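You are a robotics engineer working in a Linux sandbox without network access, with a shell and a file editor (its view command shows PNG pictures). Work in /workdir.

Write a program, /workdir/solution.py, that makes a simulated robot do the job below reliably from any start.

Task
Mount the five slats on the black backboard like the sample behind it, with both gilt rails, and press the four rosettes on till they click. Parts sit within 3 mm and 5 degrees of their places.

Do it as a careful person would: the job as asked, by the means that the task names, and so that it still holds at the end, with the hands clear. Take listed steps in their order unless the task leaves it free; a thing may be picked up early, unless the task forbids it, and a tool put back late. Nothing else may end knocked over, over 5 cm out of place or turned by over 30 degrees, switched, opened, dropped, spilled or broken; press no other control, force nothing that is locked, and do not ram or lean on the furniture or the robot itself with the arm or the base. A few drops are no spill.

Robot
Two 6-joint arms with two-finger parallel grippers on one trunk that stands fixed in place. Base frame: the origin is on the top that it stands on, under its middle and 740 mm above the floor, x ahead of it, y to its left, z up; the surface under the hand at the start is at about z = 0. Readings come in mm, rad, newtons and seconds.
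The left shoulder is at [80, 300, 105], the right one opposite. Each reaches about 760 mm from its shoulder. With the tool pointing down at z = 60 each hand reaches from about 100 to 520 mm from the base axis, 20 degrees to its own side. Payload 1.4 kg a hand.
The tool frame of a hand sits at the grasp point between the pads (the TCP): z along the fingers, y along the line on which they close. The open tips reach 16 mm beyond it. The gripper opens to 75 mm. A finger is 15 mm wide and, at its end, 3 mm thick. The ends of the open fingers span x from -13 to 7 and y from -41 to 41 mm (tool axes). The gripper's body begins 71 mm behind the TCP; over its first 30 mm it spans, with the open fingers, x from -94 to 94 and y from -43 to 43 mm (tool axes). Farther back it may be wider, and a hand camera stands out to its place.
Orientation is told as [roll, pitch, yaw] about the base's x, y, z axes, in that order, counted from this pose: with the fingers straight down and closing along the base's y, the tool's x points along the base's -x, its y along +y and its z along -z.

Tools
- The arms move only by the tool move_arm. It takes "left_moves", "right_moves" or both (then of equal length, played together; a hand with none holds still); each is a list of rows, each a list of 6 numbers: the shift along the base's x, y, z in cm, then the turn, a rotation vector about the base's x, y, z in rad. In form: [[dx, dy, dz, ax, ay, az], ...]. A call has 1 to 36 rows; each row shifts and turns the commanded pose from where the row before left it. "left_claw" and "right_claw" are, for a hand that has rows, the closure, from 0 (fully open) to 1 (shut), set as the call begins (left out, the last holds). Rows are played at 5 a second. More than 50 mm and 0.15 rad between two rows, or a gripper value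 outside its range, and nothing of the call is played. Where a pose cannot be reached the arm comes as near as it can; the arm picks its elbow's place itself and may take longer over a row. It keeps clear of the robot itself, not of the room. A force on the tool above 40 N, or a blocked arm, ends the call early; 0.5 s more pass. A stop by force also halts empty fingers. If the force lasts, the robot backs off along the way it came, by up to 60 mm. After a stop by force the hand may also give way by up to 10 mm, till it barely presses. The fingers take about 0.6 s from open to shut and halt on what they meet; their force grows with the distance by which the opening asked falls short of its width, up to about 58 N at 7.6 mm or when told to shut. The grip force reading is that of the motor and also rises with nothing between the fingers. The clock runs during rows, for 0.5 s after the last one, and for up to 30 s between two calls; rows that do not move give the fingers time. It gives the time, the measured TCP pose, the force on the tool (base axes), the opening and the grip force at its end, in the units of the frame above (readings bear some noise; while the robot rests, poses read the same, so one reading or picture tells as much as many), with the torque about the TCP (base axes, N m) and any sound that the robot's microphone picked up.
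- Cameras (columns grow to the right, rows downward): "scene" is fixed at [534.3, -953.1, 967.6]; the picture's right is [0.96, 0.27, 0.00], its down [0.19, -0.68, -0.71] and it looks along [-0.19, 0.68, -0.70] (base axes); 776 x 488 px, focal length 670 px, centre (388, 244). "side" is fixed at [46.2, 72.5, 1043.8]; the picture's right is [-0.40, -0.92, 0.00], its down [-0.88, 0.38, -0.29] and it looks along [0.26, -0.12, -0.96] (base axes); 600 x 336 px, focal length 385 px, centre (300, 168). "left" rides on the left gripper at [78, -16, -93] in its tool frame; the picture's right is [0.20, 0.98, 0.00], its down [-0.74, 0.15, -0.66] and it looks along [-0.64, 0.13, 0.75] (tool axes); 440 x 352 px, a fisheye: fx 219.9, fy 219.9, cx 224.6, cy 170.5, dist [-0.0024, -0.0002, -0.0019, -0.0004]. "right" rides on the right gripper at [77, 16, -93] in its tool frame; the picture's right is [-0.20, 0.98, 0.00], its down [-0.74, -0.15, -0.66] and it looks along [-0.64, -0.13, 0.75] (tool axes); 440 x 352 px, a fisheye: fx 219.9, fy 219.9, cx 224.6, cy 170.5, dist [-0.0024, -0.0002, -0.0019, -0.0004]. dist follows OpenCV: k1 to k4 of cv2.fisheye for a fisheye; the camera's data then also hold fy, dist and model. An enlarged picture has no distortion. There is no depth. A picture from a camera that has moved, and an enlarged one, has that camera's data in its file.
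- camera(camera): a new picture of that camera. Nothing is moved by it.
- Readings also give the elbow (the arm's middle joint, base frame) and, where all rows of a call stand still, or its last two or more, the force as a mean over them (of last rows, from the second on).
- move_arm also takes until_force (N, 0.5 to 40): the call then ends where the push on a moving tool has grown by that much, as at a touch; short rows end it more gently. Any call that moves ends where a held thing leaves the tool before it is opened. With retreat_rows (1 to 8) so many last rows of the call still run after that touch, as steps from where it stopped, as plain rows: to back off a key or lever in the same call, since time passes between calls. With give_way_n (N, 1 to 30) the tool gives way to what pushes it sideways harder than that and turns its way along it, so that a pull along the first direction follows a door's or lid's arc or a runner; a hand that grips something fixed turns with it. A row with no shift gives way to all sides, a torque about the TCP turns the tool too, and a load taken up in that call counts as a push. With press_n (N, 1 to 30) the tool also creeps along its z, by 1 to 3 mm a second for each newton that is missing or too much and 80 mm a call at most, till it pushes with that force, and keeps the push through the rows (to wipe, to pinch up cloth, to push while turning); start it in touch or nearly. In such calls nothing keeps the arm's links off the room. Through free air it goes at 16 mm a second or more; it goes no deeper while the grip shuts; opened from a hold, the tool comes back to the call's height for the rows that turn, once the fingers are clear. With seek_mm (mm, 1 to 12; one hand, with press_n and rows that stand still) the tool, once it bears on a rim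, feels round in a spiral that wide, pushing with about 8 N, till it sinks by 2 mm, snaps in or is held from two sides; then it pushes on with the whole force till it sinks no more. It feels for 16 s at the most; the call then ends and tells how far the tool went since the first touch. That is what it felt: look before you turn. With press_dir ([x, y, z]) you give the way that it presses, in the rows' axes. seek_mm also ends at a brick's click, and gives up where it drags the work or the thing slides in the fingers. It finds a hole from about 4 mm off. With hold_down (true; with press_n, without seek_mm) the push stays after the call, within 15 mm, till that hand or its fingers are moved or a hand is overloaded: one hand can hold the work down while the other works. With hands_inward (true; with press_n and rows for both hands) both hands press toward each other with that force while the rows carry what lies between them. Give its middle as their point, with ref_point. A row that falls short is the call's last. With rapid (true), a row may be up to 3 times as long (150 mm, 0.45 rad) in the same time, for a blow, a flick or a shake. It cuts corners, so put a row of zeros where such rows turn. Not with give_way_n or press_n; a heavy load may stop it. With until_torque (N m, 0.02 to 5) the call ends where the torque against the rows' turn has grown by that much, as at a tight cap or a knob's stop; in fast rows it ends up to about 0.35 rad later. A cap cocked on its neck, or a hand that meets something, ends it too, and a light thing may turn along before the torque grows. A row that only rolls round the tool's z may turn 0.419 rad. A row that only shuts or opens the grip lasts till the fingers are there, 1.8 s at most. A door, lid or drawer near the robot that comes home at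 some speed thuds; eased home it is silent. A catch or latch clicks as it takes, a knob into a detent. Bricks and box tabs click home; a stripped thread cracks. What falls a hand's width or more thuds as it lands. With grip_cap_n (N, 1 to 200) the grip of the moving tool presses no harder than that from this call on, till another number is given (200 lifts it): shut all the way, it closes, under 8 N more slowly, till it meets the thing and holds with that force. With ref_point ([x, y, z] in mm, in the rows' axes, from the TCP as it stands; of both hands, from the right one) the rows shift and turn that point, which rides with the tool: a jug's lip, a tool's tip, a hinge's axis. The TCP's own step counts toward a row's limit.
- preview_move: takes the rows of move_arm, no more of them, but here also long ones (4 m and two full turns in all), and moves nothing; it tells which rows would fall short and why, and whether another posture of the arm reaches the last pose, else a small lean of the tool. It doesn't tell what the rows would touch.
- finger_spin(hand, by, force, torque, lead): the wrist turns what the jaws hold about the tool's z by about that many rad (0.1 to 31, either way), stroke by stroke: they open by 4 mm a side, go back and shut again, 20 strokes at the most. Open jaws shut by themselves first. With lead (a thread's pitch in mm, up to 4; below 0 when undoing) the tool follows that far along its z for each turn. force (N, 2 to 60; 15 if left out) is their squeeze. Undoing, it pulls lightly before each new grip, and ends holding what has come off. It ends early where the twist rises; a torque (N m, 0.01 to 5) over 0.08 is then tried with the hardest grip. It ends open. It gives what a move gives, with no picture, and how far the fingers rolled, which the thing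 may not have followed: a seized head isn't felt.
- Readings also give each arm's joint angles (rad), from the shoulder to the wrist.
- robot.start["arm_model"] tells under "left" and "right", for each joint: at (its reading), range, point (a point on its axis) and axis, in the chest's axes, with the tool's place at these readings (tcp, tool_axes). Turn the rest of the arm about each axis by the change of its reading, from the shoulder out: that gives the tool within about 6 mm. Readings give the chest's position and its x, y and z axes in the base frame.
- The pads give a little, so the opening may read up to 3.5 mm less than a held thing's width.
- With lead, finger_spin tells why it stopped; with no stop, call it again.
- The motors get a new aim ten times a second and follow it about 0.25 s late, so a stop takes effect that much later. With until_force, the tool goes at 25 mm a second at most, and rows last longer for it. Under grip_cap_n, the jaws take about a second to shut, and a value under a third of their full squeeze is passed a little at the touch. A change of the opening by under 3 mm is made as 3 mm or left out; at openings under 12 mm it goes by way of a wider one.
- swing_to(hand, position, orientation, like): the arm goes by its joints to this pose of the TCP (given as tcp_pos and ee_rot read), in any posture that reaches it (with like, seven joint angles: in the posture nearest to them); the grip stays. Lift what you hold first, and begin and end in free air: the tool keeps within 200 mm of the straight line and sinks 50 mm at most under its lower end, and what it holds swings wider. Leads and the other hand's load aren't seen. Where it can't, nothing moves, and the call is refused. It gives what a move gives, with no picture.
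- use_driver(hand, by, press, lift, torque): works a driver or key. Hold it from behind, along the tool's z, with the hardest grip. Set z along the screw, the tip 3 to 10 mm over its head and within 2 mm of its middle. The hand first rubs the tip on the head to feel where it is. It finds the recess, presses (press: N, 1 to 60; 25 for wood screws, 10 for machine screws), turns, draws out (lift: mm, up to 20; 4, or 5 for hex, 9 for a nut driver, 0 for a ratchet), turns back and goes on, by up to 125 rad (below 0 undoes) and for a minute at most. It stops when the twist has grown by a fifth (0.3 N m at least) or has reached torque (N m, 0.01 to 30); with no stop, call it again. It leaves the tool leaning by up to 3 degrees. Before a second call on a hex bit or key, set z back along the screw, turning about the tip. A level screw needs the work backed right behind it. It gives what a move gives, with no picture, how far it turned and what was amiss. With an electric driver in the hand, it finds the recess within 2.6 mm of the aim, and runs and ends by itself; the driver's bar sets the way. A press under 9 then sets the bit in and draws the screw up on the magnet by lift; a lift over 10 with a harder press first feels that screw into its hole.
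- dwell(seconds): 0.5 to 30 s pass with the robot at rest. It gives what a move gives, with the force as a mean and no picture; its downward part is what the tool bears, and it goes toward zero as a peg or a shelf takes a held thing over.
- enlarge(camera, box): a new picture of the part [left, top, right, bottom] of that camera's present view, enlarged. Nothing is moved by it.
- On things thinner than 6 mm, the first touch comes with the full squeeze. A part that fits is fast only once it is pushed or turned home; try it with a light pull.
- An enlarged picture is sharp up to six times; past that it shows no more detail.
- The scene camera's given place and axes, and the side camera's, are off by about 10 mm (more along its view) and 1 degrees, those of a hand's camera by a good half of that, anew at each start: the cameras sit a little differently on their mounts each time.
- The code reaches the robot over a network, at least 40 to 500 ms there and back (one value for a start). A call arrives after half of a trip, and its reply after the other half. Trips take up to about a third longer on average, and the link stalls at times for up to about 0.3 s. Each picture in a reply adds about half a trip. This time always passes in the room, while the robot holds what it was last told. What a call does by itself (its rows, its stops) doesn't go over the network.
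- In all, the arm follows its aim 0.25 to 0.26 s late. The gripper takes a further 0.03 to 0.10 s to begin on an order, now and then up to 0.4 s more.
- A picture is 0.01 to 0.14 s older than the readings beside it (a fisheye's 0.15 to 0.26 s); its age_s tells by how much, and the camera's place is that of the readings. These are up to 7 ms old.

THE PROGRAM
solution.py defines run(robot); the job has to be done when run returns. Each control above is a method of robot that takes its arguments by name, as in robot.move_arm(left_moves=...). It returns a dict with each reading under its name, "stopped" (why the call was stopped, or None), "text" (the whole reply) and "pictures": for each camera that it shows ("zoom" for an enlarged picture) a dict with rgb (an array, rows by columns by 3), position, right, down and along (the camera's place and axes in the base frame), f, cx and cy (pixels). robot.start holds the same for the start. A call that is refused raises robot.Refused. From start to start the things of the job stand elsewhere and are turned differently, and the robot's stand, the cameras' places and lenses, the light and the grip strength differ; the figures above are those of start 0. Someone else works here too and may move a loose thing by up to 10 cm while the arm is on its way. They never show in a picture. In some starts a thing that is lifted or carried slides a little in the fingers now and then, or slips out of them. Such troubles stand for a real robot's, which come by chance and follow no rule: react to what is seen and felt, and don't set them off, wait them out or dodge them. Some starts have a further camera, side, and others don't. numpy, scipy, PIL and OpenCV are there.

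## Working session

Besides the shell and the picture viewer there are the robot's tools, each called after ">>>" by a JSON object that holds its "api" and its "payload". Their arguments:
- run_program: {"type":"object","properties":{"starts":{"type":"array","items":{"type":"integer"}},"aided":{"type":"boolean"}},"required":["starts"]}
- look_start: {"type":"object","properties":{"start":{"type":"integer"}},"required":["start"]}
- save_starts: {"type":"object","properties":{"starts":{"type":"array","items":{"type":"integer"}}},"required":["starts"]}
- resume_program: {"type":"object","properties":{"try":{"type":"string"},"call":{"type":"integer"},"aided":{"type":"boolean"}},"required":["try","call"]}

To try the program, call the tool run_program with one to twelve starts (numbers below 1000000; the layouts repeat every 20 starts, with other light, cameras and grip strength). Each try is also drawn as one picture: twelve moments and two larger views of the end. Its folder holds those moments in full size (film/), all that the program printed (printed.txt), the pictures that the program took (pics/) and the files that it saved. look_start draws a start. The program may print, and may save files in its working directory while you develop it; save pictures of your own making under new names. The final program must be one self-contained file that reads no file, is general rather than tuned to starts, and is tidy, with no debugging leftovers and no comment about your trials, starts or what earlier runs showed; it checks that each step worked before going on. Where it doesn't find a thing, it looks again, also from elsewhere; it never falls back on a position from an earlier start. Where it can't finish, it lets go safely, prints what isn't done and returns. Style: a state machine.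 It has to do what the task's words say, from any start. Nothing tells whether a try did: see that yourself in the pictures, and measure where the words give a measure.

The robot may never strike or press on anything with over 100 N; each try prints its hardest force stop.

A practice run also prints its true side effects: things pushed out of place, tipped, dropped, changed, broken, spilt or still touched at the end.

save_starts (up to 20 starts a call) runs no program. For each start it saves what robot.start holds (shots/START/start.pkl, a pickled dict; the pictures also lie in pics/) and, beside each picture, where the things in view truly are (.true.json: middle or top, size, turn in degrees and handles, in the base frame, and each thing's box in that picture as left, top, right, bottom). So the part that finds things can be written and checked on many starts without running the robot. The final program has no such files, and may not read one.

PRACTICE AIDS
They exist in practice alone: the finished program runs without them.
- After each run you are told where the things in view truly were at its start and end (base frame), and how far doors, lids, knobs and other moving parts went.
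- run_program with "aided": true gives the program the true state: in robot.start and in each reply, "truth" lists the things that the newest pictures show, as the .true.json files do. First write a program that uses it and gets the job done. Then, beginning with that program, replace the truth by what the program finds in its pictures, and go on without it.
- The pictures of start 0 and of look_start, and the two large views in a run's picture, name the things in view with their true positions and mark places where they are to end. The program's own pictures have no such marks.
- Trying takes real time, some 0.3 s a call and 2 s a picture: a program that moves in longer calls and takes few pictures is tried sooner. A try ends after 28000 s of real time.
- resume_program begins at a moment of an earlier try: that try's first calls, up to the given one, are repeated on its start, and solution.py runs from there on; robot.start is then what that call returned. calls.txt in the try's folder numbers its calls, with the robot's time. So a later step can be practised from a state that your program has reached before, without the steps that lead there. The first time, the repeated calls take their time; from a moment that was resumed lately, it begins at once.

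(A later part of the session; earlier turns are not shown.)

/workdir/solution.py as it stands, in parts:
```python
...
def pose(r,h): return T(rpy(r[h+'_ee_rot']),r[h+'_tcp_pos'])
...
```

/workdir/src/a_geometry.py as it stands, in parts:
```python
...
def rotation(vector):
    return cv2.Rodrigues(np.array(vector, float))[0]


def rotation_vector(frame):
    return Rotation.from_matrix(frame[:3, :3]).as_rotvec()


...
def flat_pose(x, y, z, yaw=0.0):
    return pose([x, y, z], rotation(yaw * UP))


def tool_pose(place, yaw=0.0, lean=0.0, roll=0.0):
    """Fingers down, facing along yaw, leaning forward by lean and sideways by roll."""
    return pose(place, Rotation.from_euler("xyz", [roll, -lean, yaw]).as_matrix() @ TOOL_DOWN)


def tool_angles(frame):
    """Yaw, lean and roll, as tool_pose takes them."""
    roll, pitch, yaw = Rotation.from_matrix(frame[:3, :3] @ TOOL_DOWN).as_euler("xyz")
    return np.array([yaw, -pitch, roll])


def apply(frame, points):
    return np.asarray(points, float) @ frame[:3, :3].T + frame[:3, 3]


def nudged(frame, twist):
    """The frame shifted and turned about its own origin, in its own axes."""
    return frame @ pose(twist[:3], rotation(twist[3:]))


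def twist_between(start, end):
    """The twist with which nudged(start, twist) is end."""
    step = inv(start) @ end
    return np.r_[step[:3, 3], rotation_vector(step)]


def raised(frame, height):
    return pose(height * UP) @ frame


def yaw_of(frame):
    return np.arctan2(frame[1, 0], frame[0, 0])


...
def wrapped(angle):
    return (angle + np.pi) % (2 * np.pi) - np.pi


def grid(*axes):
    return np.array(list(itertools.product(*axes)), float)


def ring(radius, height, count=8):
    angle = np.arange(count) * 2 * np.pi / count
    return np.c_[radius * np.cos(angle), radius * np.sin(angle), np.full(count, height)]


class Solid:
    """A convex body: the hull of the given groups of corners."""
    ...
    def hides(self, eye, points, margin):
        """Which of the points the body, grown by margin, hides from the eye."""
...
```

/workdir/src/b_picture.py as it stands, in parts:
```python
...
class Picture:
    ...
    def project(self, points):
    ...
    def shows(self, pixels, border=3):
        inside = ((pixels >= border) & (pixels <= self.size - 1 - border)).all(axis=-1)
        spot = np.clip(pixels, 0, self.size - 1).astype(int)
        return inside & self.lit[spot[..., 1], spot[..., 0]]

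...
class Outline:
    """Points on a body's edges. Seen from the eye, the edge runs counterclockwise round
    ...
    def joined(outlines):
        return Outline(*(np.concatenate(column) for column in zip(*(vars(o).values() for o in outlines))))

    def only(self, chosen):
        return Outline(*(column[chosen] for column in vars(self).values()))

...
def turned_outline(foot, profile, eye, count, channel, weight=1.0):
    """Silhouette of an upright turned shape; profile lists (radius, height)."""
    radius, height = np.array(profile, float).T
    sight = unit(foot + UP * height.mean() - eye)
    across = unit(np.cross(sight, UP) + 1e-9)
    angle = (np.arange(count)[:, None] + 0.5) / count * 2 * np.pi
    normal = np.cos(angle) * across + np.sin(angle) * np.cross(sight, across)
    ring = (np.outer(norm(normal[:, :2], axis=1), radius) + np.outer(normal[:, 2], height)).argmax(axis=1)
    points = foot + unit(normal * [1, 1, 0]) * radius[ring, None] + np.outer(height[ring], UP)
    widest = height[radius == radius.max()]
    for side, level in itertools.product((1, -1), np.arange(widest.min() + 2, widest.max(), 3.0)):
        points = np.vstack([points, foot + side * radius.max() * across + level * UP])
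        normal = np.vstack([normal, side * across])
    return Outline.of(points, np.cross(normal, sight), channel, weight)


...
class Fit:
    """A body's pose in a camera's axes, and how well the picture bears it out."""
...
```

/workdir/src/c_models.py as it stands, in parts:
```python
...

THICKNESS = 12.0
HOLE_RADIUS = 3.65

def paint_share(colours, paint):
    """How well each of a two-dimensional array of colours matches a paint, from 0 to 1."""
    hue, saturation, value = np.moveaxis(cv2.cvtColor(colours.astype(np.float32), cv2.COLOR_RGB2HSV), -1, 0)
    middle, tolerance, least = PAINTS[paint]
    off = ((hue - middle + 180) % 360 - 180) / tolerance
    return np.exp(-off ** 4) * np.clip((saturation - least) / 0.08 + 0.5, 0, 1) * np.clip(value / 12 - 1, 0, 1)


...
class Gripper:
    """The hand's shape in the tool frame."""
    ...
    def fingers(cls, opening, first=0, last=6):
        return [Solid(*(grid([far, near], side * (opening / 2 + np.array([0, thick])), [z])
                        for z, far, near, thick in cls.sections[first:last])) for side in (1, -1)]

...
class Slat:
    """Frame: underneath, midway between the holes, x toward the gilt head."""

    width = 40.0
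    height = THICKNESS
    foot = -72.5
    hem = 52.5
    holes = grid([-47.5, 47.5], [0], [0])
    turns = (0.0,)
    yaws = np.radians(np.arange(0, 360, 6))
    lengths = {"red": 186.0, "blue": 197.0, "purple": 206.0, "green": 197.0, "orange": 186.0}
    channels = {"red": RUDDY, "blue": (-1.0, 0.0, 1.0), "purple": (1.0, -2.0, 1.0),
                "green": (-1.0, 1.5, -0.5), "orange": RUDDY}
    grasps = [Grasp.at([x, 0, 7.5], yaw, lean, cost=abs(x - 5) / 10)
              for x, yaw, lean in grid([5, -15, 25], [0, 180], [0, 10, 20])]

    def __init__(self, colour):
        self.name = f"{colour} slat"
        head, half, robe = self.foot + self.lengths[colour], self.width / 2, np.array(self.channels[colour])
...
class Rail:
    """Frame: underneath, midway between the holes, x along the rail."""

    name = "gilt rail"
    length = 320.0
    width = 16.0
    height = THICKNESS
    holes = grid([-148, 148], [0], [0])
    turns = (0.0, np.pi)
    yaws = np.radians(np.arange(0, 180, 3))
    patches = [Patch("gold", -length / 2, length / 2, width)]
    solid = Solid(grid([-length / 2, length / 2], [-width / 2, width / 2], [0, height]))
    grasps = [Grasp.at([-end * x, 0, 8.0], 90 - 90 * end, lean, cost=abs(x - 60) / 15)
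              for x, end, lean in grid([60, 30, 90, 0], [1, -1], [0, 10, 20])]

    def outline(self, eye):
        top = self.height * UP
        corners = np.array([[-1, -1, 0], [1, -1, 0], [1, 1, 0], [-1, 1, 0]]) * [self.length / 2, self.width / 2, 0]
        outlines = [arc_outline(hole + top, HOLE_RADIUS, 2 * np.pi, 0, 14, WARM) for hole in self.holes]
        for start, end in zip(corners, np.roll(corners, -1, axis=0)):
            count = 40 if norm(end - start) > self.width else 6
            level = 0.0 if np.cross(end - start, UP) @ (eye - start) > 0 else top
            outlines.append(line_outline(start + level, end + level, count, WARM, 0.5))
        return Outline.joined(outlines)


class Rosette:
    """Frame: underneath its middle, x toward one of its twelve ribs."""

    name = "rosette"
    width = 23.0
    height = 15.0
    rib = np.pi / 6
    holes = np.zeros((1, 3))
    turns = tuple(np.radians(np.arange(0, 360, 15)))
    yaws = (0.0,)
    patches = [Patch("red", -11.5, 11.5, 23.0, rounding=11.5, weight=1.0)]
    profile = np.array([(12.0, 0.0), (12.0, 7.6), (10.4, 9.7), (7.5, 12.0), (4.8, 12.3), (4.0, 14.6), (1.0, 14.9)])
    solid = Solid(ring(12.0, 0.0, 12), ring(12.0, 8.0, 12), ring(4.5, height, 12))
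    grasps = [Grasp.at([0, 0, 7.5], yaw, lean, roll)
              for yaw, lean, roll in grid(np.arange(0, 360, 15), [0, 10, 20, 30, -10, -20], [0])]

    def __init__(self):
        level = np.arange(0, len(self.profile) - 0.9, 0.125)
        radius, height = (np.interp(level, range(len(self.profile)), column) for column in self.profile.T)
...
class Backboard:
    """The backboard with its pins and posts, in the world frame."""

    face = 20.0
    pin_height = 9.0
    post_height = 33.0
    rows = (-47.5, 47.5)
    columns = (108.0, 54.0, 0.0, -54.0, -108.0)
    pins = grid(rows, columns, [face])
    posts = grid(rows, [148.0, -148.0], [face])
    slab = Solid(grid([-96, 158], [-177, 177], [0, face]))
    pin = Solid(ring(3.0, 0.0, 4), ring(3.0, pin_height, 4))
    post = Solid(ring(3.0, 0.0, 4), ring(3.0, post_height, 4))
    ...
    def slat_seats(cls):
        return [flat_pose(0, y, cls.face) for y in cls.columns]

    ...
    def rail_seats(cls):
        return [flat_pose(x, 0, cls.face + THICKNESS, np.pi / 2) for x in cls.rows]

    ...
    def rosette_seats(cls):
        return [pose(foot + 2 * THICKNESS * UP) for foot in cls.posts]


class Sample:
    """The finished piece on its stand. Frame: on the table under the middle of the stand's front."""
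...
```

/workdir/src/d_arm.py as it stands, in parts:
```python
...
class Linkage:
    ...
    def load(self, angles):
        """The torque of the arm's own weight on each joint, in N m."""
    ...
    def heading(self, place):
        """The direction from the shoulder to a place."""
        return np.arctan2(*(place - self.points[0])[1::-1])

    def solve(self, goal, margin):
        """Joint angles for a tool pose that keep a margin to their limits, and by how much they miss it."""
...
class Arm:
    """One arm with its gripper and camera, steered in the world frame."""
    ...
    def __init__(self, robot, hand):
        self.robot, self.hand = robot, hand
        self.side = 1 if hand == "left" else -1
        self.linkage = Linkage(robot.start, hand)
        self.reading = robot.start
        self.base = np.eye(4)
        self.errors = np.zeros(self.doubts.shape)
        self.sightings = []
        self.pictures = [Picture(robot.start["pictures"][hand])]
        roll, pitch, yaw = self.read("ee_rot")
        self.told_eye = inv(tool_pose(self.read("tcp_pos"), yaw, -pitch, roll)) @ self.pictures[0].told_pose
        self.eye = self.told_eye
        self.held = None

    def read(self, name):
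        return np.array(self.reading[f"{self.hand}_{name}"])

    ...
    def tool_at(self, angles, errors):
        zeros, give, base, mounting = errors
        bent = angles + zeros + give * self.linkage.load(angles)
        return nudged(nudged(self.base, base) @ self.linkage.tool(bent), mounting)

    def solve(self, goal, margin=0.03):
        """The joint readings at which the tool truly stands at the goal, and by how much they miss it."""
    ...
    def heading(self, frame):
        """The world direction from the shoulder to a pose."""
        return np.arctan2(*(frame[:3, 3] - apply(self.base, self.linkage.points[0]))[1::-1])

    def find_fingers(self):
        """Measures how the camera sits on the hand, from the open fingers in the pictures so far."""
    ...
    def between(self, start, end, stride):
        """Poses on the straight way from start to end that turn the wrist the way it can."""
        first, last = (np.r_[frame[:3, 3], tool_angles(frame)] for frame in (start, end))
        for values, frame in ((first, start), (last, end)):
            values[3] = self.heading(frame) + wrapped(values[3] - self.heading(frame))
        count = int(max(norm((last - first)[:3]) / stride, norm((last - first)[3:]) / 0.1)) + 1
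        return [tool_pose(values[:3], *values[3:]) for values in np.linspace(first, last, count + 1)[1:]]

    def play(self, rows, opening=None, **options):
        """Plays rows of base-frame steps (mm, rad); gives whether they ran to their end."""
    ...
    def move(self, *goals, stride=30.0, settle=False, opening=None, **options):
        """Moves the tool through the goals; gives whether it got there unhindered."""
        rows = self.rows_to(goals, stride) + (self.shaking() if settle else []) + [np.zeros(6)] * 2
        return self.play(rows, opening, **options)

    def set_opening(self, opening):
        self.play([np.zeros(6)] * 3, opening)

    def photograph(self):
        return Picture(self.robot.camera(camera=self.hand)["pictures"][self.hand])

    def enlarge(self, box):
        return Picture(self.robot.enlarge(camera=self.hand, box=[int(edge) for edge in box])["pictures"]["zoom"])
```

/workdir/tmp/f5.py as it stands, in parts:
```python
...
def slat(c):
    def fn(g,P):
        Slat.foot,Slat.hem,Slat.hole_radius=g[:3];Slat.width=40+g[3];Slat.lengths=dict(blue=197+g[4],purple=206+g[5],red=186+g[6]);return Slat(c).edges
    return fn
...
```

```bash
cd /workdir; sed -i 's/    ring = (np.outer(norm(normal/    level = (np.outer(norm(normal/; s/radius\[ring, None\] + np.outer(height\[ring\], UP)/radius[level, None] + np.outer(height[level], UP)/; s/for side, level in itertools.product((1, -1), np.arange(widest/for side, rise in itertools.product((1, -1), np.arange(widest/; s/across + level \* UP\])/across + rise * UP])/' src/b_picture.py
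cat > src/e_seeing.py <<'E'


# ----------------------------------------------------------------------------
# What is known of the scene, and looking at it
# ----------------------------------------------------------------------------

@dataclass(eq=False)
class Part:
    """A part of the job: the seats it may take, where it was last seen, and the seat it is on."""

    shape: object
    seats: list
    pose: np.ndarray = None
    seat: np.ndarray = None


class Scene:
    def __init__(self):
        self.parts = []
        self.sample = Sample.behind_board
        self.sample_parts = ([(Rail(), seat) for seat in Backboard.rail_seats()]
                             + [(Rosette(), seat) for seat in Backboard.rosette_seats()])

    def sample_solids(self):
        return ([(solid, self.sample) for solid in (Sample.stand, Sample.panel, Sample.wall)]
                + [(shape.solid, self.sample @ Sample.board @ seat) for shape, seat in self.sample_parts])

    def part_solids(self, without=()):
        return [(part.shape.solid, part.pose) for part in self.parts if part.pose is not None and part not in without]

    def mounted(self):
        return [part for part in self.parts if part.seat is not None]

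    def free_seats(self, part):
        taken = [other.seat for other in self.mounted() if other is not part]
        return [seat for seat in part.seats if not any(np.allclose(seat, other) for other in taken)]


class View:
    """What a hand's camera sees from where its arm stands."""

    def __init__(self, arm, scene):
        self.arm, self.scene = arm, scene
        self.pictures = [arm.photograph()]
        self.tool = arm.tool
        opening = max(arm.opening, arm.held.shape.width - 1 if arm.held else 0)
        self.hand = Gripper.fingers(opening) + [Gripper.body]

    @property
    def camera(self):
        return self.tool @ self.arm.eye

    def aim(self, goal):
        """The goal as the arm has to be told it, given where this view puts the tool."""
        return self.arm.tool @ inv(self.tool) @ goal

    def zoom(self, points, border=10):
        """Adds an enlarged picture of the given world points."""
        picture = self.pictures[0]
        pixels = picture.project(apply(inv(self.camera), points))
        low, high = pixels.min(axis=0) - border, pixels.max(axis=0) + border
        side = np.clip((high - low).max(), 76, 230)
        corner = np.clip((low + high - side) / 2, 0, picture.size - side)
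        self.pictures.append(self.arm.enlarge(np.r_[corner, corner + side]))

    def unhidden(self, points, camera, solids, with_held=True):
        """Which world points neither the hand nor the given solids hide from the camera."""
        tool = camera @ inv(self.arm.eye)
        blockers = [(solid, tool, 1.5) for solid in self.hand]
        blockers += [(solid, raised(frame, -1.5), 1.0) for solid, frame in solids]
        if self.arm.held and with_held:
            blockers.append((self.arm.held.shape.solid, tool @ self.arm.grip, 2.0))
        shown = np.ones(len(points), bool)
        for solid, frame, margin in blockers:
            back = inv(frame)
            shown &= ~solid.hides(apply(back, camera[:3, 3]), apply(back, points), margin)
        return shown

    def shown(self, points, camera, part=None):
        solids = self.scene.part_solids(without=(part, self.arm.held)) + [(Sample.stand, self.scene.sample)]
        return self.unhidden(points, camera, solids, part is not self.arm.held)

    def edges(self, shape, frame, camera, part=None):
        """The visible outline, in the world, of a shape that stands at the frame."""
        outline = shape.outline(apply(inv(frame), camera[:3, 3])).moved(frame)
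        return outline.only(self.shown(outline.points, camera, part))

    def fit(self, edges_from, guess, spread, slack):
        """Fits a body's world pose; edges_from(camera) gives its outline when it stands at the guess."""
        fit = fit_outline(self.pictures, lambda seen: edges_from(guess @ inv(seen)).moved(inv(guess)),
                          inv(self.camera) @ guess, spread, slack)
        return Fit(self.camera @ fit.pose, fit.support, fit.count)

    def paint_match(self, part, frame):
        """How well the colours where the part would stand are its own, from 0 to 1."""
        picture, patch = self.pictures[0], part.shape.patches[0]
        spots = grid(np.linspace(patch.start, patch.end, 24), np.linspace(-0.5, 0.5, 9) * patch.width, [10.0])
        points = apply(frame, spots[patch.distance(spots) < -3])
        pixels = picture.project(apply(inv(self.camera), points))
        pixels = pixels[picture.shows(pixels) & self.shown(points, self.camera, part)]
        return paint_share(picture.colours(pixels[None]), patch.paint).mean() if len(pixels) > 8 else 0.0

    def measure(self, part, guess, spread, reach):
        """The part's world pose, looked for within reach of the guess, or None if it isn't there."""
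        slack = [step for step in (14.0, 10.0, 7.0, 4.5, 3.0, 2.0, 1.2, 0.7) if step <= reach]
        starts = [guess @ flat_pose(0, 0, 0, turn) for turn in part.shape.phases]
        fits = [self.fit(lambda camera: self.edges(part.shape, start, camera, part), start, spread, slack)
                for start in starts]
        best = max(fits, key=lambda fit: fit.support)
        borne_out = best.support > 0.45 and best.count > 25 and self.paint_match(part, best.pose) > 0.3
        return best.pose if borne_out else None

    def register(self, doubt=3.0, slack=(4.0, 2.5, 1.5, 0.8)):
        """Corrects the tool's pose by the backboard and what is mounted on it; gives the fit."""
        def landmarks(camera):
            return Outline.joined([self.edges(Backboard, np.eye(4), camera)]
                                  + [self.edges(part.shape, part.pose, camera, part)
                                     for part in self.scene.mounted() if part is not self.arm.held])

        fit = self.fit(landmarks, np.eye(4), doubt * np.array([1, 1, 1, 0.003, 0.003, 0.003]), slack)
        if fit.support > 0.5 and fit.count > 40:
            self.tool = inv(fit.pose) @ self.tool
            return True
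        return False

    def find_backboard(self, reach):
        """Corrects the tool's pose by the pattern of pins, which is looked for within reach."""
        picture, camera = self.pictures[0], self.camera
        red, _, blue = np.moveaxis(picture.smooth, -1, 0)
        _, _, stats, spots = cv2.connectedComponentsWithStats(((red - blue) / (red + blue + 10) > 0.17).astype(np.uint8))
        spots = spots[(stats[:, cv2.CC_STAT_AREA] > 8) & (stats[:, cv2.CC_STAT_AREA] < 500)]
        rays = picture.rays(spots) @ camera[:3, :3].T
        spots, rays = spots[rays[:, 2] < -0.3], rays[rays[:, 2] < -0.3]
        places = camera[:3, 3] + rays * (Backboard.studs[0, 2] - camera[2, 3]) / rays[:, 2:]
        shifts = [place - pin for place in places for pin in Backboard.studs[:10] if norm(place - pin) < reach]

        def gaps(board):
            pixels = picture.project(apply(inv(camera) @ board, Backboard.studs))
            return pixels[:, None] - spots

        def agreement(board, tolerance):
            return np.exp(-(norm(gaps(board), axis=2).min(axis=1) / tolerance) ** 2).sum()

        def refined(board):
            twist = np.zeros(6)
            for gate in (14, 9, 5):
                apart = norm(gaps(nudged(board, twist)), axis=2)
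                near = np.flatnonzero(apart.min(axis=1) < gate)
                twist = least_squares(lambda x: np.r_[gaps(nudged(board, x))[near, apart[near].argmin(axis=1)].ravel(),
                                                      x / [15, 15, 10, 0.06, 0.06, 0.1]],
                                      twist, loss="soft_l1", max_nfev=10).x
            return nudged(board, twist)

        guesses = sorted((flat_pose(*shift, yaw) for shift in shifts for yaw in (-0.08, 0.0, 0.08)),
                         key=lambda board: -agreement(board, 10))
        board = max(map(refined, guesses[:12]), key=lambda board: agreement(board, 3), default=None)
        if board is None or agreement(board, 3) < 6.0:
            return False
        self.tool = inv(board) @ self.tool
        return self.register(doubt=10.0)

    def read_sample(self):
        """Finds the sample and gives its slats' colours from left to right, or None."""
        picture, colours = self.pictures[0], list(Slat.lengths)
        robes = np.array([apply(Sample.board @ seat, grid([-25, -15, 15, 25], [-13, 0, 13], [THICKNESS]))
                          for seat in Backboard.slat_seats()])

        def reading(stand):
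            seen = picture.colours(picture.project(apply(inv(self.camera) @ stand, robes)))
            shares = np.array([paint_share(seen, colour).mean(axis=1) for colour in colours]).T
            columns, order = linear_sum_assignment(-shares)
            return shares[columns, order], [colours[index] for index in order]

        stands = [pose(shift) @ Sample.behind_board for shift in grid(range(-60, 61, 10), range(-90, 91, 6), [0])]
        stand = max(stands, key=lambda each: reading(each)[0].sum() - norm(each - Sample.behind_board) / 200)
        shares, order = reading(stand)
        if shares.min() < 0.25:
            return None
        slats = [(Slat(colour), seat) for colour, seat in zip(order, Backboard.slat_seats())]

        def outline(camera):
            pieces = [(shape, stand @ Sample.board @ seat) for shape, seat in slats + self.scene.sample_parts]
            outlines = []
            for shape, frame in pieces[:7]:
                edges = shape.outline(apply(inv(frame), camera[:3, 3])).moved(frame)
                others = [(other.solid, place) for other, place in pieces if other is not shape]
                outlines.append(edges.only(self.unhidden(edges.points, camera, others)))
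            return Outline.joined(outlines)

        fit = self.fit(outline, stand, [20, 20, 2, 0.005, 0.005, 0.05], (12.0, 8.0, 5.0, 3.0, 2.0))
        self.scene.sample = flat_pose(*fit.pose[:2, 3], 0, yaw_of(fit.pose))
        return order


class TableMap:
    """The table seen from above, pieced together from the sharpest views of each spot."""

    step = 3.0

    def __init__(self):
        xs, ys = np.arange(-270, 430, self.step), np.arange(-570, 571, self.step)
        self.points = grid(xs, ys, [THICKNESS]).reshape(len(xs), len(ys), 3)
        on_board = Backboard.slab.distance(self.points.reshape(-1, 3)).reshape(len(xs), len(ys)) < 0
        self.points[on_board, 2] += Backboard.face
        self.colours = np.zeros(self.points.shape, np.float32)
        self.sharpness = np.zeros(on_board.shape)

    def add(self, view):
        picture, camera = view.pictures[0], view.camera
        seen = apply(inv(camera), self.points)
        pixels = picture.project(seen)
        sharpness = camera[2, 3] / norm(seen, axis=2) ** 3
        better = picture.shows(pixels) & (sharpness > np.maximum(self.sharpness, 2e-6))
        sample = [(solid, raised(frame, 3.0)) for solid, frame in view.scene.sample_solids()]
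        better[better] = view.unhidden(self.points[better], camera, sample)
        self.colours[better] = picture.colours(pixels)[better]
        self.sharpness[better] = sharpness[better]

    def find(self, shape, solids):
        """The pose at which the map looks most like the shape, outside the given solids, or None."""
        free = np.ones(self.sharpness.size, bool)
        for solid, frame in solids:
            free &= solid.distance(apply(inv(frame), self.points.reshape(-1, 3)) * [1, 1, 0] + 4 * UP) > 3
        shares = [paint_share(self.colours, patch.paint) * free.reshape(self.sharpness.shape) for patch in shape.patches]
        reach = int((np.abs(shape.solid.corners).max() + 14) / self.step)
        offsets = grid(*[np.arange(-reach, reach + 1) * self.step] * 2, [0]).reshape(2 * reach + 1, -1, 3)
        best, found = 0.45, None
        for yaw in shape.yaws:
            score = 0.0
            for patch, share in zip(shape.patches, shares):
                distance = patch.distance(offsets @ rotation(yaw * UP))
                inside, around = distance < -1.5, (distance > 4) & (distance < 12)
                stencil = patch.weight * (inside / inside.sum() - 1.3 * around / around.sum())
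                score = score + cv2.filter2D(share, -1, stencil.astype(np.float32), borderType=cv2.BORDER_CONSTANT)
            spot = np.unravel_index(score.argmax(), score.shape)
            if score[spot] > best:
                best, found = score[spot], flat_pose(*self.points[spot] - THICKNESS * UP, yaw)
        return found
E
cat > src/f_planning.py <<'E'


# ----------------------------------------------------------------------------
# Planning: which arm takes a part how, and where it puts it
# ----------------------------------------------------------------------------

LIFT_HEIGHT = 48.0
TRAVEL_HEIGHT = 88.0
CLEAR_OF_SAMPLE = 105.0
FINGER_ROOM = 5.5


@dataclass
class Transfer:
    """One arm's carrying a part to a target, which lies on a seat or is a stop on the way."""

    arm: Arm
    grasp: Grasp
    target: np.ndarray
    seat: np.ndarray
    cost: float


def way_out(tool, scene):
    """The poses that lead from a working pose up into free air, away from the sample."""
    (x, y, z), (yaw, lean, _) = tool[:3, 3], tool_angles(tool)
    free = [min(x, scene.sample[0, 3] - CLEAR_OF_SAMPLE), y, max(z, TRAVEL_HEIGHT)]
    return [raised(tool, max(LIFT_HEIGHT - z, 0.0)), tool_pose(free, yaw, max(lean, 0.0))]


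class Planner:
    """Plans the next transfer of one part in the scene as it stands."""

    def __init__(self, arms, scene, part):
        self.arms, self.scene, self.part = arms, scene, part
        self.solids = Backboard.solids() + scene.sample_solids() + scene.part_solids(without=(part,))
        self.backs = [inv(frame) for _, frame in self.solids]
        self.skins = [apply(frame, solid.skin()) for solid, frame in self.solids]
        self.tops = np.array([skin[:, 2].max() for skin in self.skins])
        opening = part.shape.width + 2 * FINGER_ROOM
        self.tips = Gripper.fingers(opening, 0, 3)
        self.hand = Gripper.fingers(opening, 2) + [Gripper.body, Gripper.wrist]
        self.known_costs = {}

    def clearance(self, bodies, frame, floor):
        """How near the bodies at the frame come to the things that stand higher than the floor."""
        corners = apply(frame, np.vstack([body.corners for body in bodies]))
        low, high, back = corners.min(axis=0) - 15, corners.max(axis=0) + 15, inv(frame)
        nearest = 15.0
        for index in np.flatnonzero(self.tops > max(floor, low[2])):
            nearest = min(nearest, self.solids[index][0].distance(apply(self.backs[index], corners)).min())
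            skin = self.skins[index]
            close = apply(back, skin[((skin > low) & (skin < high)).all(axis=1)])
            nearest = min([nearest] + [body.distance(close).min() for body in bodies if len(close)])
        return nearest

    def working_cost(self, arm, tool, floor):
        """How awkward it is for the arm to work at a tool pose; infinite if it can't."""
        key = (arm.hand, tool.round(2).tobytes())
        if key not in self.known_costs:
            self.known_costs[key] = np.inf
            angles, miss = arm.solve(tool, margin=0.1)
            if miss < 1.0 and all(arm.solve(step)[1] < 4.0 for step in way_out(tool, self.scene)):
                slack = np.minimum(angles - arm.linkage.limits[0], arm.linkage.limits[1] - angles)
                lifted, free = way_out(tool, self.scene)
                room = min(min(self.clearance(self.tips, step, floor + 4), self.clearance(self.hand + [arm.lens], step, 0) - 2)
                           for step in [tool, lifted] + arm.between(lifted, free, 40.0))
                if room > -2.0:
                    self.known_costs[key] = 25 * np.maximum(0.4 - slack, 0).sum() + max(8.0 - room, 0) ** 2 / 6
        return self.known_costs[key]

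    def best_transfer(self, source, targets, on_seat):
        """The least awkward transfer from a pose to one of the targets, or None."""
        shape, best, limit = self.part.shape, None, np.inf
        for grasp, arm in itertools.product(sorted(shape.grasps, key=lambda each: each.cost), self.arms):
            if grasp.cost >= limit or (on_seat and grasp.cost > 2.0 and shape.pressed):
                break
            taking = grasp.cost + self.working_cost(arm, source @ grasp.pose, source[2, 3])
            for target, turn in itertools.product(targets, shape.turns) if taking < limit else ():
                turned = target @ flat_pose(0, 0, 0, turn)
                tool = turned @ grasp.pose
                facing = abs(wrapped(tool_angles(tool)[0] - arm.heading(tool))) / 10
                cost = taking + facing + self.working_cost(arm, tool, target[2, 3])
                if cost < limit:
                    best, limit = Transfer(arm, grasp, turned, target if on_seat else None, cost), cost
        return best

    def stops(self):
        """Free places where the part can be laid down to be taken anew, by either arm."""
        body = [self.part.shape.solid]
        return [stop for stop in self.part.shape.stops if self.clearance(body, stop, stop[2, 3] + 4) > 3.0]

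    def next_transfer(self):
        """The first transfer of the cheapest route to a seat, or None if there is no route."""
        seats, start = self.scene.free_seats(self.part), self.part.pose
        routes, best, limit = [(0.0, None, start)], None, np.inf
        for _ in range(3):
            for cost, first, place in routes:
                last = self.best_transfer(place, seats, on_seat=True)
                if last and cost + last.cost < limit:
                    best, limit = first or last, cost + last.cost
            onward = []
            for stop in self.stops():
                legs = [(cost + 6.0 + leg.cost, first or leg, stop) for cost, first, place in routes
                        if cost + 6.0 < limit and place is not stop and (leg := self.best_transfer(place, [stop], False))]
                onward += [min(legs, key=lambda route: route[0])] if legs else []
            routes = onward
        return best
E
python - <<'E'
s=open('/workdir/src/c_models.py').read()
s=s.replace('''    turns = (0.0,)
    yaws = np.radians(np.arange(0, 360, 6))
''','''    pressed = False
    turns = (0.0,)
    phases = (0.0,)
    yaws = np.radians(np.arange(0, 360, 6))
    # Lanes between the pins, and crosswise in front of the board, where a slat changes ends.
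    stops = ([flat_pose(0, y, BOARD_FACE) for y in (27, -27, 81, -81)]
             + [flat_pose(-135, y, 0, yaw) for y in (50, 0, -50) for yaw in (np.pi / 2, -np.pi / 2)])
''')
s=s.replace('''    turns = (0.0, np.pi)
''','''    pressed = False
    turns = (0.0, np.pi)
    phases = (0.0,)
    stops = [flat_pose(-135, y, 0, np.pi / 2) for y in (50, 0, -50)]
''')
s=s.replace('''    rib = np.pi / 6
''','''    pressed = True
''')
s=s.replace('''    yaws = (0.0,)
''','''    phases = tuple(np.radians([0, 10, -10]))
    yaws = (0.0,)
    stops = [flat_pose(x, y, 0) for x, y in ((100, 240), (100, -240), (20, 240), (20, -240), (-135, 0))]
''')
s=s.replace("THICKNESS = 12.0\n","BOARD_FACE = 20.0\nTHICKNESS = 12.0\n").replace("    face = 20.0\n","    face = BOARD_FACE\n")
open('/workdir/src/c_models.py','w').write(s)
s=open('/workdir/src/d_arm.py').read()
s=s.replace('''        self.held = None
''','''        self.lens = Solid(apply(self.eye, np.vstack([ring(18, 8), ring(12, -35)])), grid([0], [-15, 15], [-95, -120]))
        self.held = None
        self.grip = None
''')
open('/workdir/src/d_arm.py','w').write(s)
E
cat > src/g_job.py <<'E'


# ----------------------------------------------------------------------------
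# The job, as a state machine
# ----------------------------------------------------------------------------

class State(Enum):
    SURVEY = auto()
    CHOOSE = auto()
    SEARCH = auto()
    APPROACH = auto()
    GRASP = auto()
    CARRY = auto()
    ALIGN = auto()
    LOWER = auto()
    PRESS = auto()
    RELEASE = auto()
    INSPECT = auto()
    FINISH = auto()
    DONE = auto()


# Tool poses for the left arm, mirrored for the right: x, y, z, yaw and lean (degrees).
BOARD_SEARCH = [(240, 40, 110, 0, 5), (290, 90, 110, 0, 5), (190, 90, 110, 0, 5), (240, 170, 110, 0, 5)]
CALIBRATION = [(-10, 70, 110, 0, 5), (20, 20, 90, 25, 10), (-30, 60, 90, -20, 25), (-30, 130, 90, -50, 10),
               (10, 150, 105, -95, 10), (90, 130, 90, -110, 0), (70, 80, 90, -50, 0)]
SAMPLE_VIEWS = [(70, 50, 190, 0, 45), (20, 80, 200, -10, 45)]
TABLE_VIEWS = [(-70, 290, 110, 0, 5), (40, 290, 110, 0, 5), (140, 300, 110, 0, 5), (215, 300, 100, 0, 10)]
BOARD_VIEWS = [(0, 70, 110, 0, 5), (120, 110, 100, -10, 5), (-110, 60, 110, -40, 5)]
PARKING = (0, 340, 105, 0, 5)

LYING = np.array([15, 15, 2.5, 0.012, 0.012, 0.2])
IN_FINGERS = np.array([4, 2, 2.5, 0.04, 0.06, 0.05])
HOVER = 4.0
MOST_TRIES = 8


def station(arm, x, y, z, yaw, lean):
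    return tool_pose([x, arm.side * y, z], arm.side * np.radians(yaw), np.radians(lean))


def hole_misses(shape, frame, target):
    """How far each hole lies from its place, in world axes."""
    return apply(frame, shape.holes) - apply(target, shape.holes)


class Job:
    def __init__(self, robot):
        self.arms = [Arm(robot, "left"), Arm(robot, "right")]
        self.scene = Scene()
        self.tries = Counter()
        self.part = None
        self.transfer = None
        self.parked = set()

    @property
    def arm(self):
        return self.transfer.arm

    def run(self):
        state = State.SURVEY
        while state is not State.DONE:
            state = getattr(self, state.name.lower())()

    # Moving and looking

    def travel(self, arm, goal, **options):
        """Takes the tool through free air to the goal, with the other arm out of the way."""
        for other in self.arms:
            if other is not arm:
                self.park(other)
        self.parked.discard(arm)
        if norm(goal[:3, 3] - arm.tool[:3, 3]) < 25 and norm(twist_between(arm.tool, goal)[3:]) < 0.3:
            return arm.move(goal, **options)
        return arm.move(*way_out(arm.tool, self.scene), *way_out(goal, self.scene)[::-1], goal, **options)

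    def park(self, arm):
        if arm not in self.parked:
            arm.move(*way_out(arm.tool, self.scene), station(arm, *PARKING))
            self.parked.add(arm)

    def view_from(self, arm, place):
        self.travel(arm, station(arm, *place), opening=Gripper.full_opening)
        return View(arm, self.scene)

    def close_look(self, view, guess, spread, reach):
        """Measures the current part in a view, with enlarged pictures where they help."""
        for points in self.part.shape.details:
            view.zoom(apply(guess, points))
        return view.measure(self.part, guess, spread, reach)

    def look_at_held_part(self):
        """A view with the held part measured in it, or None if the fingers have lost it."""
        arm = self.arm
        if arm.opening < self.part.shape.width - 6:
            return None
        view = View(arm, self.scene)
        guess = view.tool @ arm.grip
        found = self.close_look(view, guess, IN_FINGERS, 4.5)
        if found is None:
            found = view.measure(self.part, guess, 3 * IN_FINGERS, 14.0)
        if found is None:
            return None
        arm.grip = inv(view.tool) @ found
        return view

    # Getting to know the arms and the scene

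    def calibrate(self, arm):
        """Finds the backboard with the arm's camera and calibrates the arm on it."""
        for place in BOARD_SEARCH:
            arm.move(station(arm, *place), settle=True, opening=Gripper.full_opening)
            view = View(arm, self.scene)
            if view.find_backboard(reach=250.0):
                break
        else:
            return False
        drift = view.tool @ inv(arm.tool)
        turn = flat_pose(0, 0, 0, yaw_of(drift))
        arm.base = pose((view.tool[:3, 3] - apply(turn, arm.tool[:3, 3])) * [1, 1, 0]) @ turn
        for place in CALIBRATION:
            arm.sightings += [(arm.angles, view.camera)] if view else []
            arm.find_fingers()
            arm.calibrate()
            arm.move(station(arm, *place), settle=True)
            view = View(arm, self.scene)
            arm.pictures.append(view.pictures[0])
            view = view if view.find_backboard(reach=30.0) else None
        arm.sightings += [(arm.angles, view.camera)] if view else []
        arm.calibrate()
        return len(arm.sightings) >= 5

    def survey(self):
        table, order = TableMap(), None
        for arm in self.arms:
            arm.set_opening(Gripper.full_opening)
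        self.parked = set(self.arms)
        for arm in self.arms:
            if not self.calibrate(arm):
                print(f"The {arm.hand} hand's camera could not find the backboard.")
                return State.FINISH
            for place in SAMPLE_VIEWS:
                order = order or self.view_from(arm, place).read_sample()
            for place in TABLE_VIEWS[::-1]:
                table.add(self.view_from(arm, place))
            self.park(arm)
        if order is None:
            print("The sample could not be read.")
            return State.FINISH
        slats = [Part(Slat(colour), [seat]) for colour, seat in zip(order, Backboard.slat_seats())]
        # The outer slats come first: they have to change hands on the bare board.
        self.scene.parts = (sorted(slats, key=lambda slat: -abs(slat.seats[0][1, 3]))
                            + [Part(Rail(), Backboard.rail_seats()) for _ in range(2)]
                            + [Part(Rosette(), Backboard.rosette_seats()) for _ in range(4)])
        for part in self.scene.parts:
            part.pose = table.find(part.shape, self.scene.part_solids())
        self.table = table
        return State.CHOOSE

    # Fetching a part

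    def choose(self):
        waiting = [part for part in self.scene.parts if part.seat is None]
        if not waiting:
            return State.INSPECT
        self.part = waiting[0]
        self.tries[self.part] += 1
        if self.tries[self.part] > MOST_TRIES:
            return State.FINISH
        if self.part.pose is None:
            return State.SEARCH
        self.transfer = Planner(self.arms, self.scene, self.part).next_transfer()
        return State.APPROACH if self.transfer else State.FINISH

    def search(self):
        part, table = self.part, TableMap()
        near = np.zeros(3) if part.pose is None else part.pose[:3, 3]
        part.pose = None
        places = [(arm, place) for arm in self.arms for place in TABLE_VIEWS + BOARD_VIEWS]
        for arm, place in sorted(places, key=lambda each: norm(station(each[0], *each[1])[:3, 3] - near)):
            table.add(self.view_from(arm, place))
            part.pose = table.find(part.shape, self.scene.part_solids())
            if part.pose is not None:
                break
        return State.CHOOSE

    def approach(self):
        part, arm = self.part, self.arm
        above = raised(part.pose @ self.transfer.grasp.pose, 30.0)
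        self.travel(arm, above, opening=part.shape.width + 2 * FINGER_ROOM)
        found = self.close_look(View(arm, self.scene), part.pose, LYING, 10.0)
        if found is None:
            return State.SEARCH
        moved = norm(hole_misses(part.shape, found, part.pose), axis=1).max()
        part.pose = self.without_spin(found, part.pose)
        return State.GRASP if moved < 15.0 else State.CHOOSE

    def without_spin(self, found, like):
        """A round part's pose without the turn that only tells where its ribs stand."""
        return found @ flat_pose(0, 0, 0, yaw_of(inv(found) @ like)) if self.part.shape.pressed else found

    def grasp(self):
        part, arm, grasp = self.part, self.arm, self.transfer.grasp.pose
        arm.move(raised(part.pose @ grasp, 16.0), part.pose @ grasp, stride=10.0, settle=True)
        for _ in range(3):
            found = self.close_look(View(arm, self.scene), part.pose, LYING / [4, 4, 1, 1, 1, 4], 4.5)
            if found is None:
                return State.SEARCH
            part.pose = self.without_spin(found, part.pose)
            if norm((part.pose @ grasp - arm.tool)[:3, 3]) < 1.5:
                break
            arm.move(part.pose @ grasp, settle=True)
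        arm.grip = inv(arm.tool) @ part.pose
        arm.set_opening(0.0)
        if abs(arm.opening - part.shape.width + 1) > 4.0:
            arm.set_opening(part.shape.width + 2 * FINGER_ROOM)
            return State.CHOOSE
        arm.held, part.seat = part, None
        return State.CARRY

    # Mounting it

    def lost_part(self):
        arm = self.arm
        self.part.pose, arm.held = arm.tool @ arm.grip, None
        return State.SEARCH

    def hover_height(self):
        return HOVER + self.part.shape.plunge

    def carry(self):
        arm = self.arm
        self.travel(arm, raised(self.transfer.target @ inv(arm.grip), self.hover_height() + 4.0), settle=True)
        return State.ALIGN

    def align(self):
        arm, shape = self.arm, self.part.shape
        hover = raised(self.transfer.target, self.hover_height())
        for _ in range(6):
            view = self.look_at_held_part()
            if view is None:
                return self.lost_part()
            view.register()
            arm.grip = self.without_spin(view.tool @ arm.grip, hover)
            misses = hole_misses(shape, arm.grip, hover)
            arm.grip = inv(view.tool) @ arm.grip
            if norm(misses[:, :2], axis=1).max() < (0.7 if self.transfer.seat is not None else 1.5) and np.abs(misses[:, 2]).max() < 2.0:
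                break
            arm.move(view.aim(hover @ inv(arm.grip)), settle=True)
        self.descent = view.aim(self.transfer.target @ inv(arm.grip))
        return State.LOWER

    def lower(self):
        arm, shape = self.arm, self.part.shape
        arm.move(raised(self.descent, -1.0), stride=3.0, settle=True)
        view = self.look_at_held_part()
        if view is None:
            return self.lost_part()
        view.register()
        misses = hole_misses(shape, view.tool @ arm.grip, self.transfer.target)
        if self.transfer.seat is None or misses[:, 2].max() < 6.0:
            return State.PRESS if shape.pressed and self.transfer.seat is not None else State.RELEASE
        self.tries[self.part] += 1
        if self.tries[self.part] > MOST_TRIES:
            return State.FINISH
        arm.move(raised(arm.tool, 14.0), stride=5.0, settle=True)
        return State.ALIGN

    def press(self):
        self.arm.play([np.zeros(6)] * 10, press_n=25, press_dir=[0, 0, -1])
        return State.RELEASE

    def release(self):
        part, arm = self.part, self.arm
        arm.set_opening(part.shape.width + 7.0)
        arm.held = None
        arm.move(raised(arm.tool, 28.0), stride=10.0)
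        part.pose = self.transfer.target
        view = View(arm, self.scene)
        view.register()
        found = self.close_look(view, part.pose, LYING, 7.0)
        if found is None:
            return State.SEARCH
        misses = hole_misses(part.shape, found, part.pose)
        part.pose = self.without_spin(found, part.pose)
        if self.transfer.seat is not None and norm(misses, axis=1).max() < 2.5:
            part.pose, part.seat = found, self.transfer.seat
        return State.CHOOSE

    # Ending

    def inspect(self):
        return State.FINISH

    def finish(self):
        for arm in self.arms:
            self.park(arm)
        for part in self.scene.parts:
            if part.seat is None:
                print(f"Not done: a {part.shape.name} is not mounted.")
        return State.DONE


def run(robot):
    Job(robot).run()
E
python - <<'E'
s=open('/workdir/src/c_models.py').read()
s=s.replace('''    pressed = False
    turns = (0.0,)
''','''    pressed = False
    plunge = 9.0
    details = []
    turns = (0.0,)
''')
s=s.replace('''    pressed = False
    turns = (0.0, np.pi)
''','''    pressed = False
    plunge = 21.0
    details = [ring(14, height) + hole for hole in holes]
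    turns = (0.0, np.pi)
''').replace("[ring(14, height) + hole for hole in holes]","[ring(14, THICKNESS) + hole for hole in holes]")
s=s.replace('''    pressed = True
''','''    pressed = True
    plunge = 9.0
    details = [np.vstack([ring(13, 0), ring(13, 10)])]
''')
open('/workdir/src/c_models.py','w').write(s)
E
cat > dev/hooks.py <<'E'


# ---- development hooks (not part of the final program) ----
import pickle as _pk, os as _os, time as _time, traceback as _tb
np.set_printoptions(precision=2, suppress=True, linewidth=220)
_F = open('trace.txt', 'w'); _os.makedirs('ov', exist_ok=True)
class _Log:
    def __init__(s, robot):
        s.r = robot; s.start = robot.start; s.items = [('start', {}, robot.start)]; s.Refused = robot.Refused; s.t = 0
    def __getattr__(s, n):
        def f(**k):
            r = getattr(s.r, n)(**k); s.items.append((n, k, r)); s.t = r.get('time_s', s.t)
            if n == 'move_arm':
                odd = [l for l in r['text'].split('\n') if not any(l.startswith(p) for p in ('time_s', 'left_', 'right_', 'chest', 'head pan', 'left joints allow', 'right joints allow'))]
                h = 'left' if 'left_moves' in k else 'right'
                _say('   mv', h[0], len(k[h + '_moves']), {a: b for a, b in k.items() if 'moves' not in a}, r[h + '_tcp_pos'], 'w', r[h + '_width'], 'F', r.get(h + '_mean force'), r['stopped'] or '', ' | '.join(odd))
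            return r
        return f
_R = [None]
def _say(*a):
    print(f'[{len(_R[0].items) - 1} {_R[0].t:.0f}s]', *a, file=_F); _F.flush()
def _p(M): return None if M is None else np.r_[M[:3, 3], np.degrees(Rotation.from_matrix(M[:3, :3]).as_euler('xyz'))]
def _draw(p, o):
    sc = 2 if p.fisheye is not None else 1.6
    im = cv2.resize(np.clip(p.rgb * 1.2, 0, 255).astype('u1'), None, fx=sc, fy=sc, interpolation=cv2.INTER_CUBIC)
    for u in p.project(o.points):
        if np.abs(u).max() < 3000: cv2.circle(im, tuple(np.round(((u + .5) * sc - .5) * 8).astype(int)), 7, (0, 255, 255), -1, cv2.LINE_AA, 3)
    return im
_fo = fit_outline; _n = [0]
def fit_outline(pictures, outline_for, *a, **k):
    f = _fo(pictures, outline_for, *a, **k); o = outline_for(f.pose).moved(f.pose); _n[0] += 1
    if len(o.points): cv2.imwrite(f'ov/{len(_R[0].items) - 1:03d}_{_n[0]:03d}.jpg', np.hstack([_draw(p, o)[:704] for p in pictures])[..., ::-1])
    _say('      fit', _n[0], round(f.support, 2), f.count); return f
def _wrap(cls, name, after):
    g = getattr(cls, name)
    def f(self, *a, **k):
        pre = getattr(self, 'tool', None) if cls is View else None
        r = g(self, *a, **k); after(self, r, pre, *a); return r
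    setattr(cls, name, f)
_wrap(View, 'measure', lambda s, r, pre, part, guess, *a: _say('    measure', part.shape.name, _p(r), 'd', None if r is None else _p(inv(guess) @ r), 'paint', None if r is None else round(float(s.paint_match(part, r)), 2)))
_wrap(View, 'register', lambda s, r, pre, *a: _say('    register', r, s.tool[:3, 3] - pre[:3, 3], np.degrees(rotation_vector(s.tool @ inv(pre)))))
_wrap(View, 'find_backboard', lambda s, r, pre, *a: _say('    board', r, s.tool[:3, 3] - pre[:3, 3], np.degrees(rotation_vector(s.tool @ inv(pre)))))
_wrap(View, 'read_sample', lambda s, r, pre: _say('    sample', r, _p(s.scene.sample)))
_wrap(Arm, 'calibrate', lambda s, r, pre: _say('    calib', np.std([twist_between(s.tool_at(q, s.errors) @ s.eye, c) * [1, 1, 1, 57, 57, 57] for q, c in s.sightings], axis=0), 'eye', s.eye[:3, 3] - s.told_eye[:3, 3], 'mount', s.errors[3, :3], 'base', _p(nudged(s.base, s.errors[2]))))
_wrap(TableMap, 'find', lambda s, r, pre, shape, *a: (_say('    find', shape.name, _p(r)), cv2.imwrite(f'ov/{len(_R[0].items) - 1:03d}_map.png', s.colours[::-1, ::-1, ::-1])))
_wrap(Planner, 'next_transfer', lambda s, r, pre: _say('    plan', s.part.shape.name, r and (r.arm.hand, 'pick', (s.part.pose @ r.grasp.pose)[:3, 3], np.degrees(tool_angles(s.part.pose @ r.grasp.pose)), 'to', _p(r.target), np.degrees(tool_angles(r.target @ r.grasp.pose)), r.seat is not None, round(float(r.cost), 1))))
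_hm = hole_misses
def hole_misses(*a):
    r = _hm(*a); _say('    misses', r.ravel()); return r
for _s in State:
    if _s is not State.DONE:
        def _mk(name, g):
            def f(self):
                t = _time.process_time(); _say(name.upper(), self.part.shape.name if self.part else '')
                keep = [(a, a.robot) for a in self.arms]
                if name in _SAVE:
                    for a, _ in keep: a.robot = None
                    _pk.dump(_dump(self), open(f'job_{len(_R[0].items) - 1:03d}_{name}.pkl', 'wb'))
                    for a, r in keep: a.robot = r
                r = g(self)
                if _STOP(self, name, r): return State.DONE
                return r
            return f
        setattr(Job, _s.name.lower(), _mk(_s.name.lower(), getattr(Job, _s.name.lower())))
def _dump(job):
    return dict(arms=[{k: v for k, v in vars(a).items() if k in ('base', 'errors', 'eye', 'told_eye', 'sightings')} for a in job.arms], sample=job.scene.sample,
                parts=[(p.shape.name, p.seats, p.pose, p.seat) for p in job.scene.parts], start={k: v for k, v in _START[0].items() if k != 'pictures'})
_SAVE = ('choose',); _START = [None]
def _STOP(job, name, nxt): return False
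def run(robot):
    R = _R[0] = _Log(robot); _START[0] = robot.start
    try:
        if _RESUME:
            d = _pk.load(open(_RESUME, 'rb')); _START[0] = d['start']
            pics = _pk.load(open(_os.path.dirname(_RESUME) + '/start.pkl', 'rb'))
            R.start = pics; job = Job(R)
            for a, v in zip(job.arms, d['arms']): vars(a).update(v); a.set_opening(a.opening); a.reading = R.items[-1][2]
            job.scene.sample = d['sample']
            job.scene.parts = [Part(Slat(n.split()[0]) if 'slat' in n else Rail() if 'rail' in n else Rosette(), *rest) for n, *rest in d['parts']]
            _pk.dump(pics, open('start.pkl', 'wb'))
            state = State.CHOOSE
            while state is not State.DONE: state = getattr(job, state.name.lower())()
        else:
            _pk.dump(dict(robot.start), open('start.pkl', 'wb')); Job(R).run()
    except Exception:
        _say(_tb.format_exc()); print(_tb.format_exc())
    finally:
        _pk.dump(R.items, open('log.pkl', 'wb'))
_RESUME = None
E
cat > dev/build.sh <<'E'
#!/bin/bash
# usage: build.sh [final | 'extra python']
cd /workdir
if [ "$1" = final ]; then cat src/[a-g]_*.py > solution.py; else cat src/[a-g]_*.py dev/hooks.py > solution.py; printf '%b\n' "$1" >> solution.py; fi
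python -m py_compile solution.py && wc -l solution.py
E
chmod +x dev/build.sh; dev/build.sh "def _STOP(job,name,nxt): return name=='survey'"; cd tmp && python -c "
exec(open('../solution.py').read())"
```

```text
1502 solution.py
```

>>> {"api": "run_program", "payload": {"starts": [17]}}

```text
start 17: the program ran to its end; ended at 59 s after 18 calls; force stops 0; side effects: none; picture: runs/006_start17/film.png
truly, at the start (base frame, mm): small red slat middle [231.0, -394.0, 6.0], turned -70.0 degrees; small blue slat middle [196.0, 143.0, 6.0], turned -88.0 degrees; small purple slat middle [308.0, -286.0, 6.0], turned -85.0 degrees; small green slat middle [232.0, 307.0, 6.0], turned -86.0 degrees; small orange slat middle [284.0, 206.0, 6.0], turned -92.0 degrees; gilt rail middle [429.0, 104.0, 6.0], turned -88.0 degrees; gilt rail middle [449.0, -257.0, 6.0], turned -86.0 degrees; red rosette middle [477.0, 79.0, 9.0], turned -27.0 degrees; red rosette middle [484.0, 199.0, 9.0], turned 80.0 degrees; red rosette middle [532.0, -265.0, 9.0], turned -66.0 degrees; red rosette middle [588.0, -286.0, 9.0], turned 97.0 degrees; brass thumb nut middle [414.0, -478.0, 8.0], turned 90.0 degrees; medium butterfly key middle [319.0, -477.0, 11.0], turned -86.0 degrees; brass thumb nut middle [414.0, -541.0, 8.0], turned 90.0 degrees; large butterfly key middle [214.0, -477.0, 11.0], turned -95.0 degrees; black backboard middle [279.0, -62.0, 29.0], turned -90.0 degrees
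truly, at the end (base frame, mm): small red slat middle [231.0, -394.0, 6.0], turned -70.0 degrees; small blue slat middle [196.0, 143.0, 6.0], turned -88.0 degrees; small purple slat middle [308.0, -286.0, 6.0], turned -85.0 degrees; small green slat middle [232.0, 307.0, 6.0], turned -86.0 degrees; small orange slat middle [284.0, 206.0, 6.0], turned -92.0 degrees; gilt rail middle [429.0, 104.0, 6.0], turned -88.0 degrees; gilt rail middle [449.0, -257.0, 6.0], turned -86.0 degrees; red rosette middle [477.0, 79.0, 9.0], turned -27.0 degrees; red rosette middle [484.0, 199.0, 9.0], turned 80.0 degrees; red rosette middle [532.0, -265.0, 9.0], turned -66.0 degrees; red rosette middle [588.0, -286.0, 9.0], turned 97.0 degrees; black backboard middle [279.0, -62.0, 29.0], turned -90.0 degrees; brass thumb nut middle [414.0, -478.0, 8.0], turned 90.0 degrees; medium butterfly key middle [319.0, -477.0, 11.0], turned -86.0 degrees; brass thumb nut middle [414.0, -541.0, 8.0], turned 90.0 degrees; large butterfly key middle [214.0, -477.0, 11.0], turned -95.0 degrees
The left hand's camera could not find the backboard.
```

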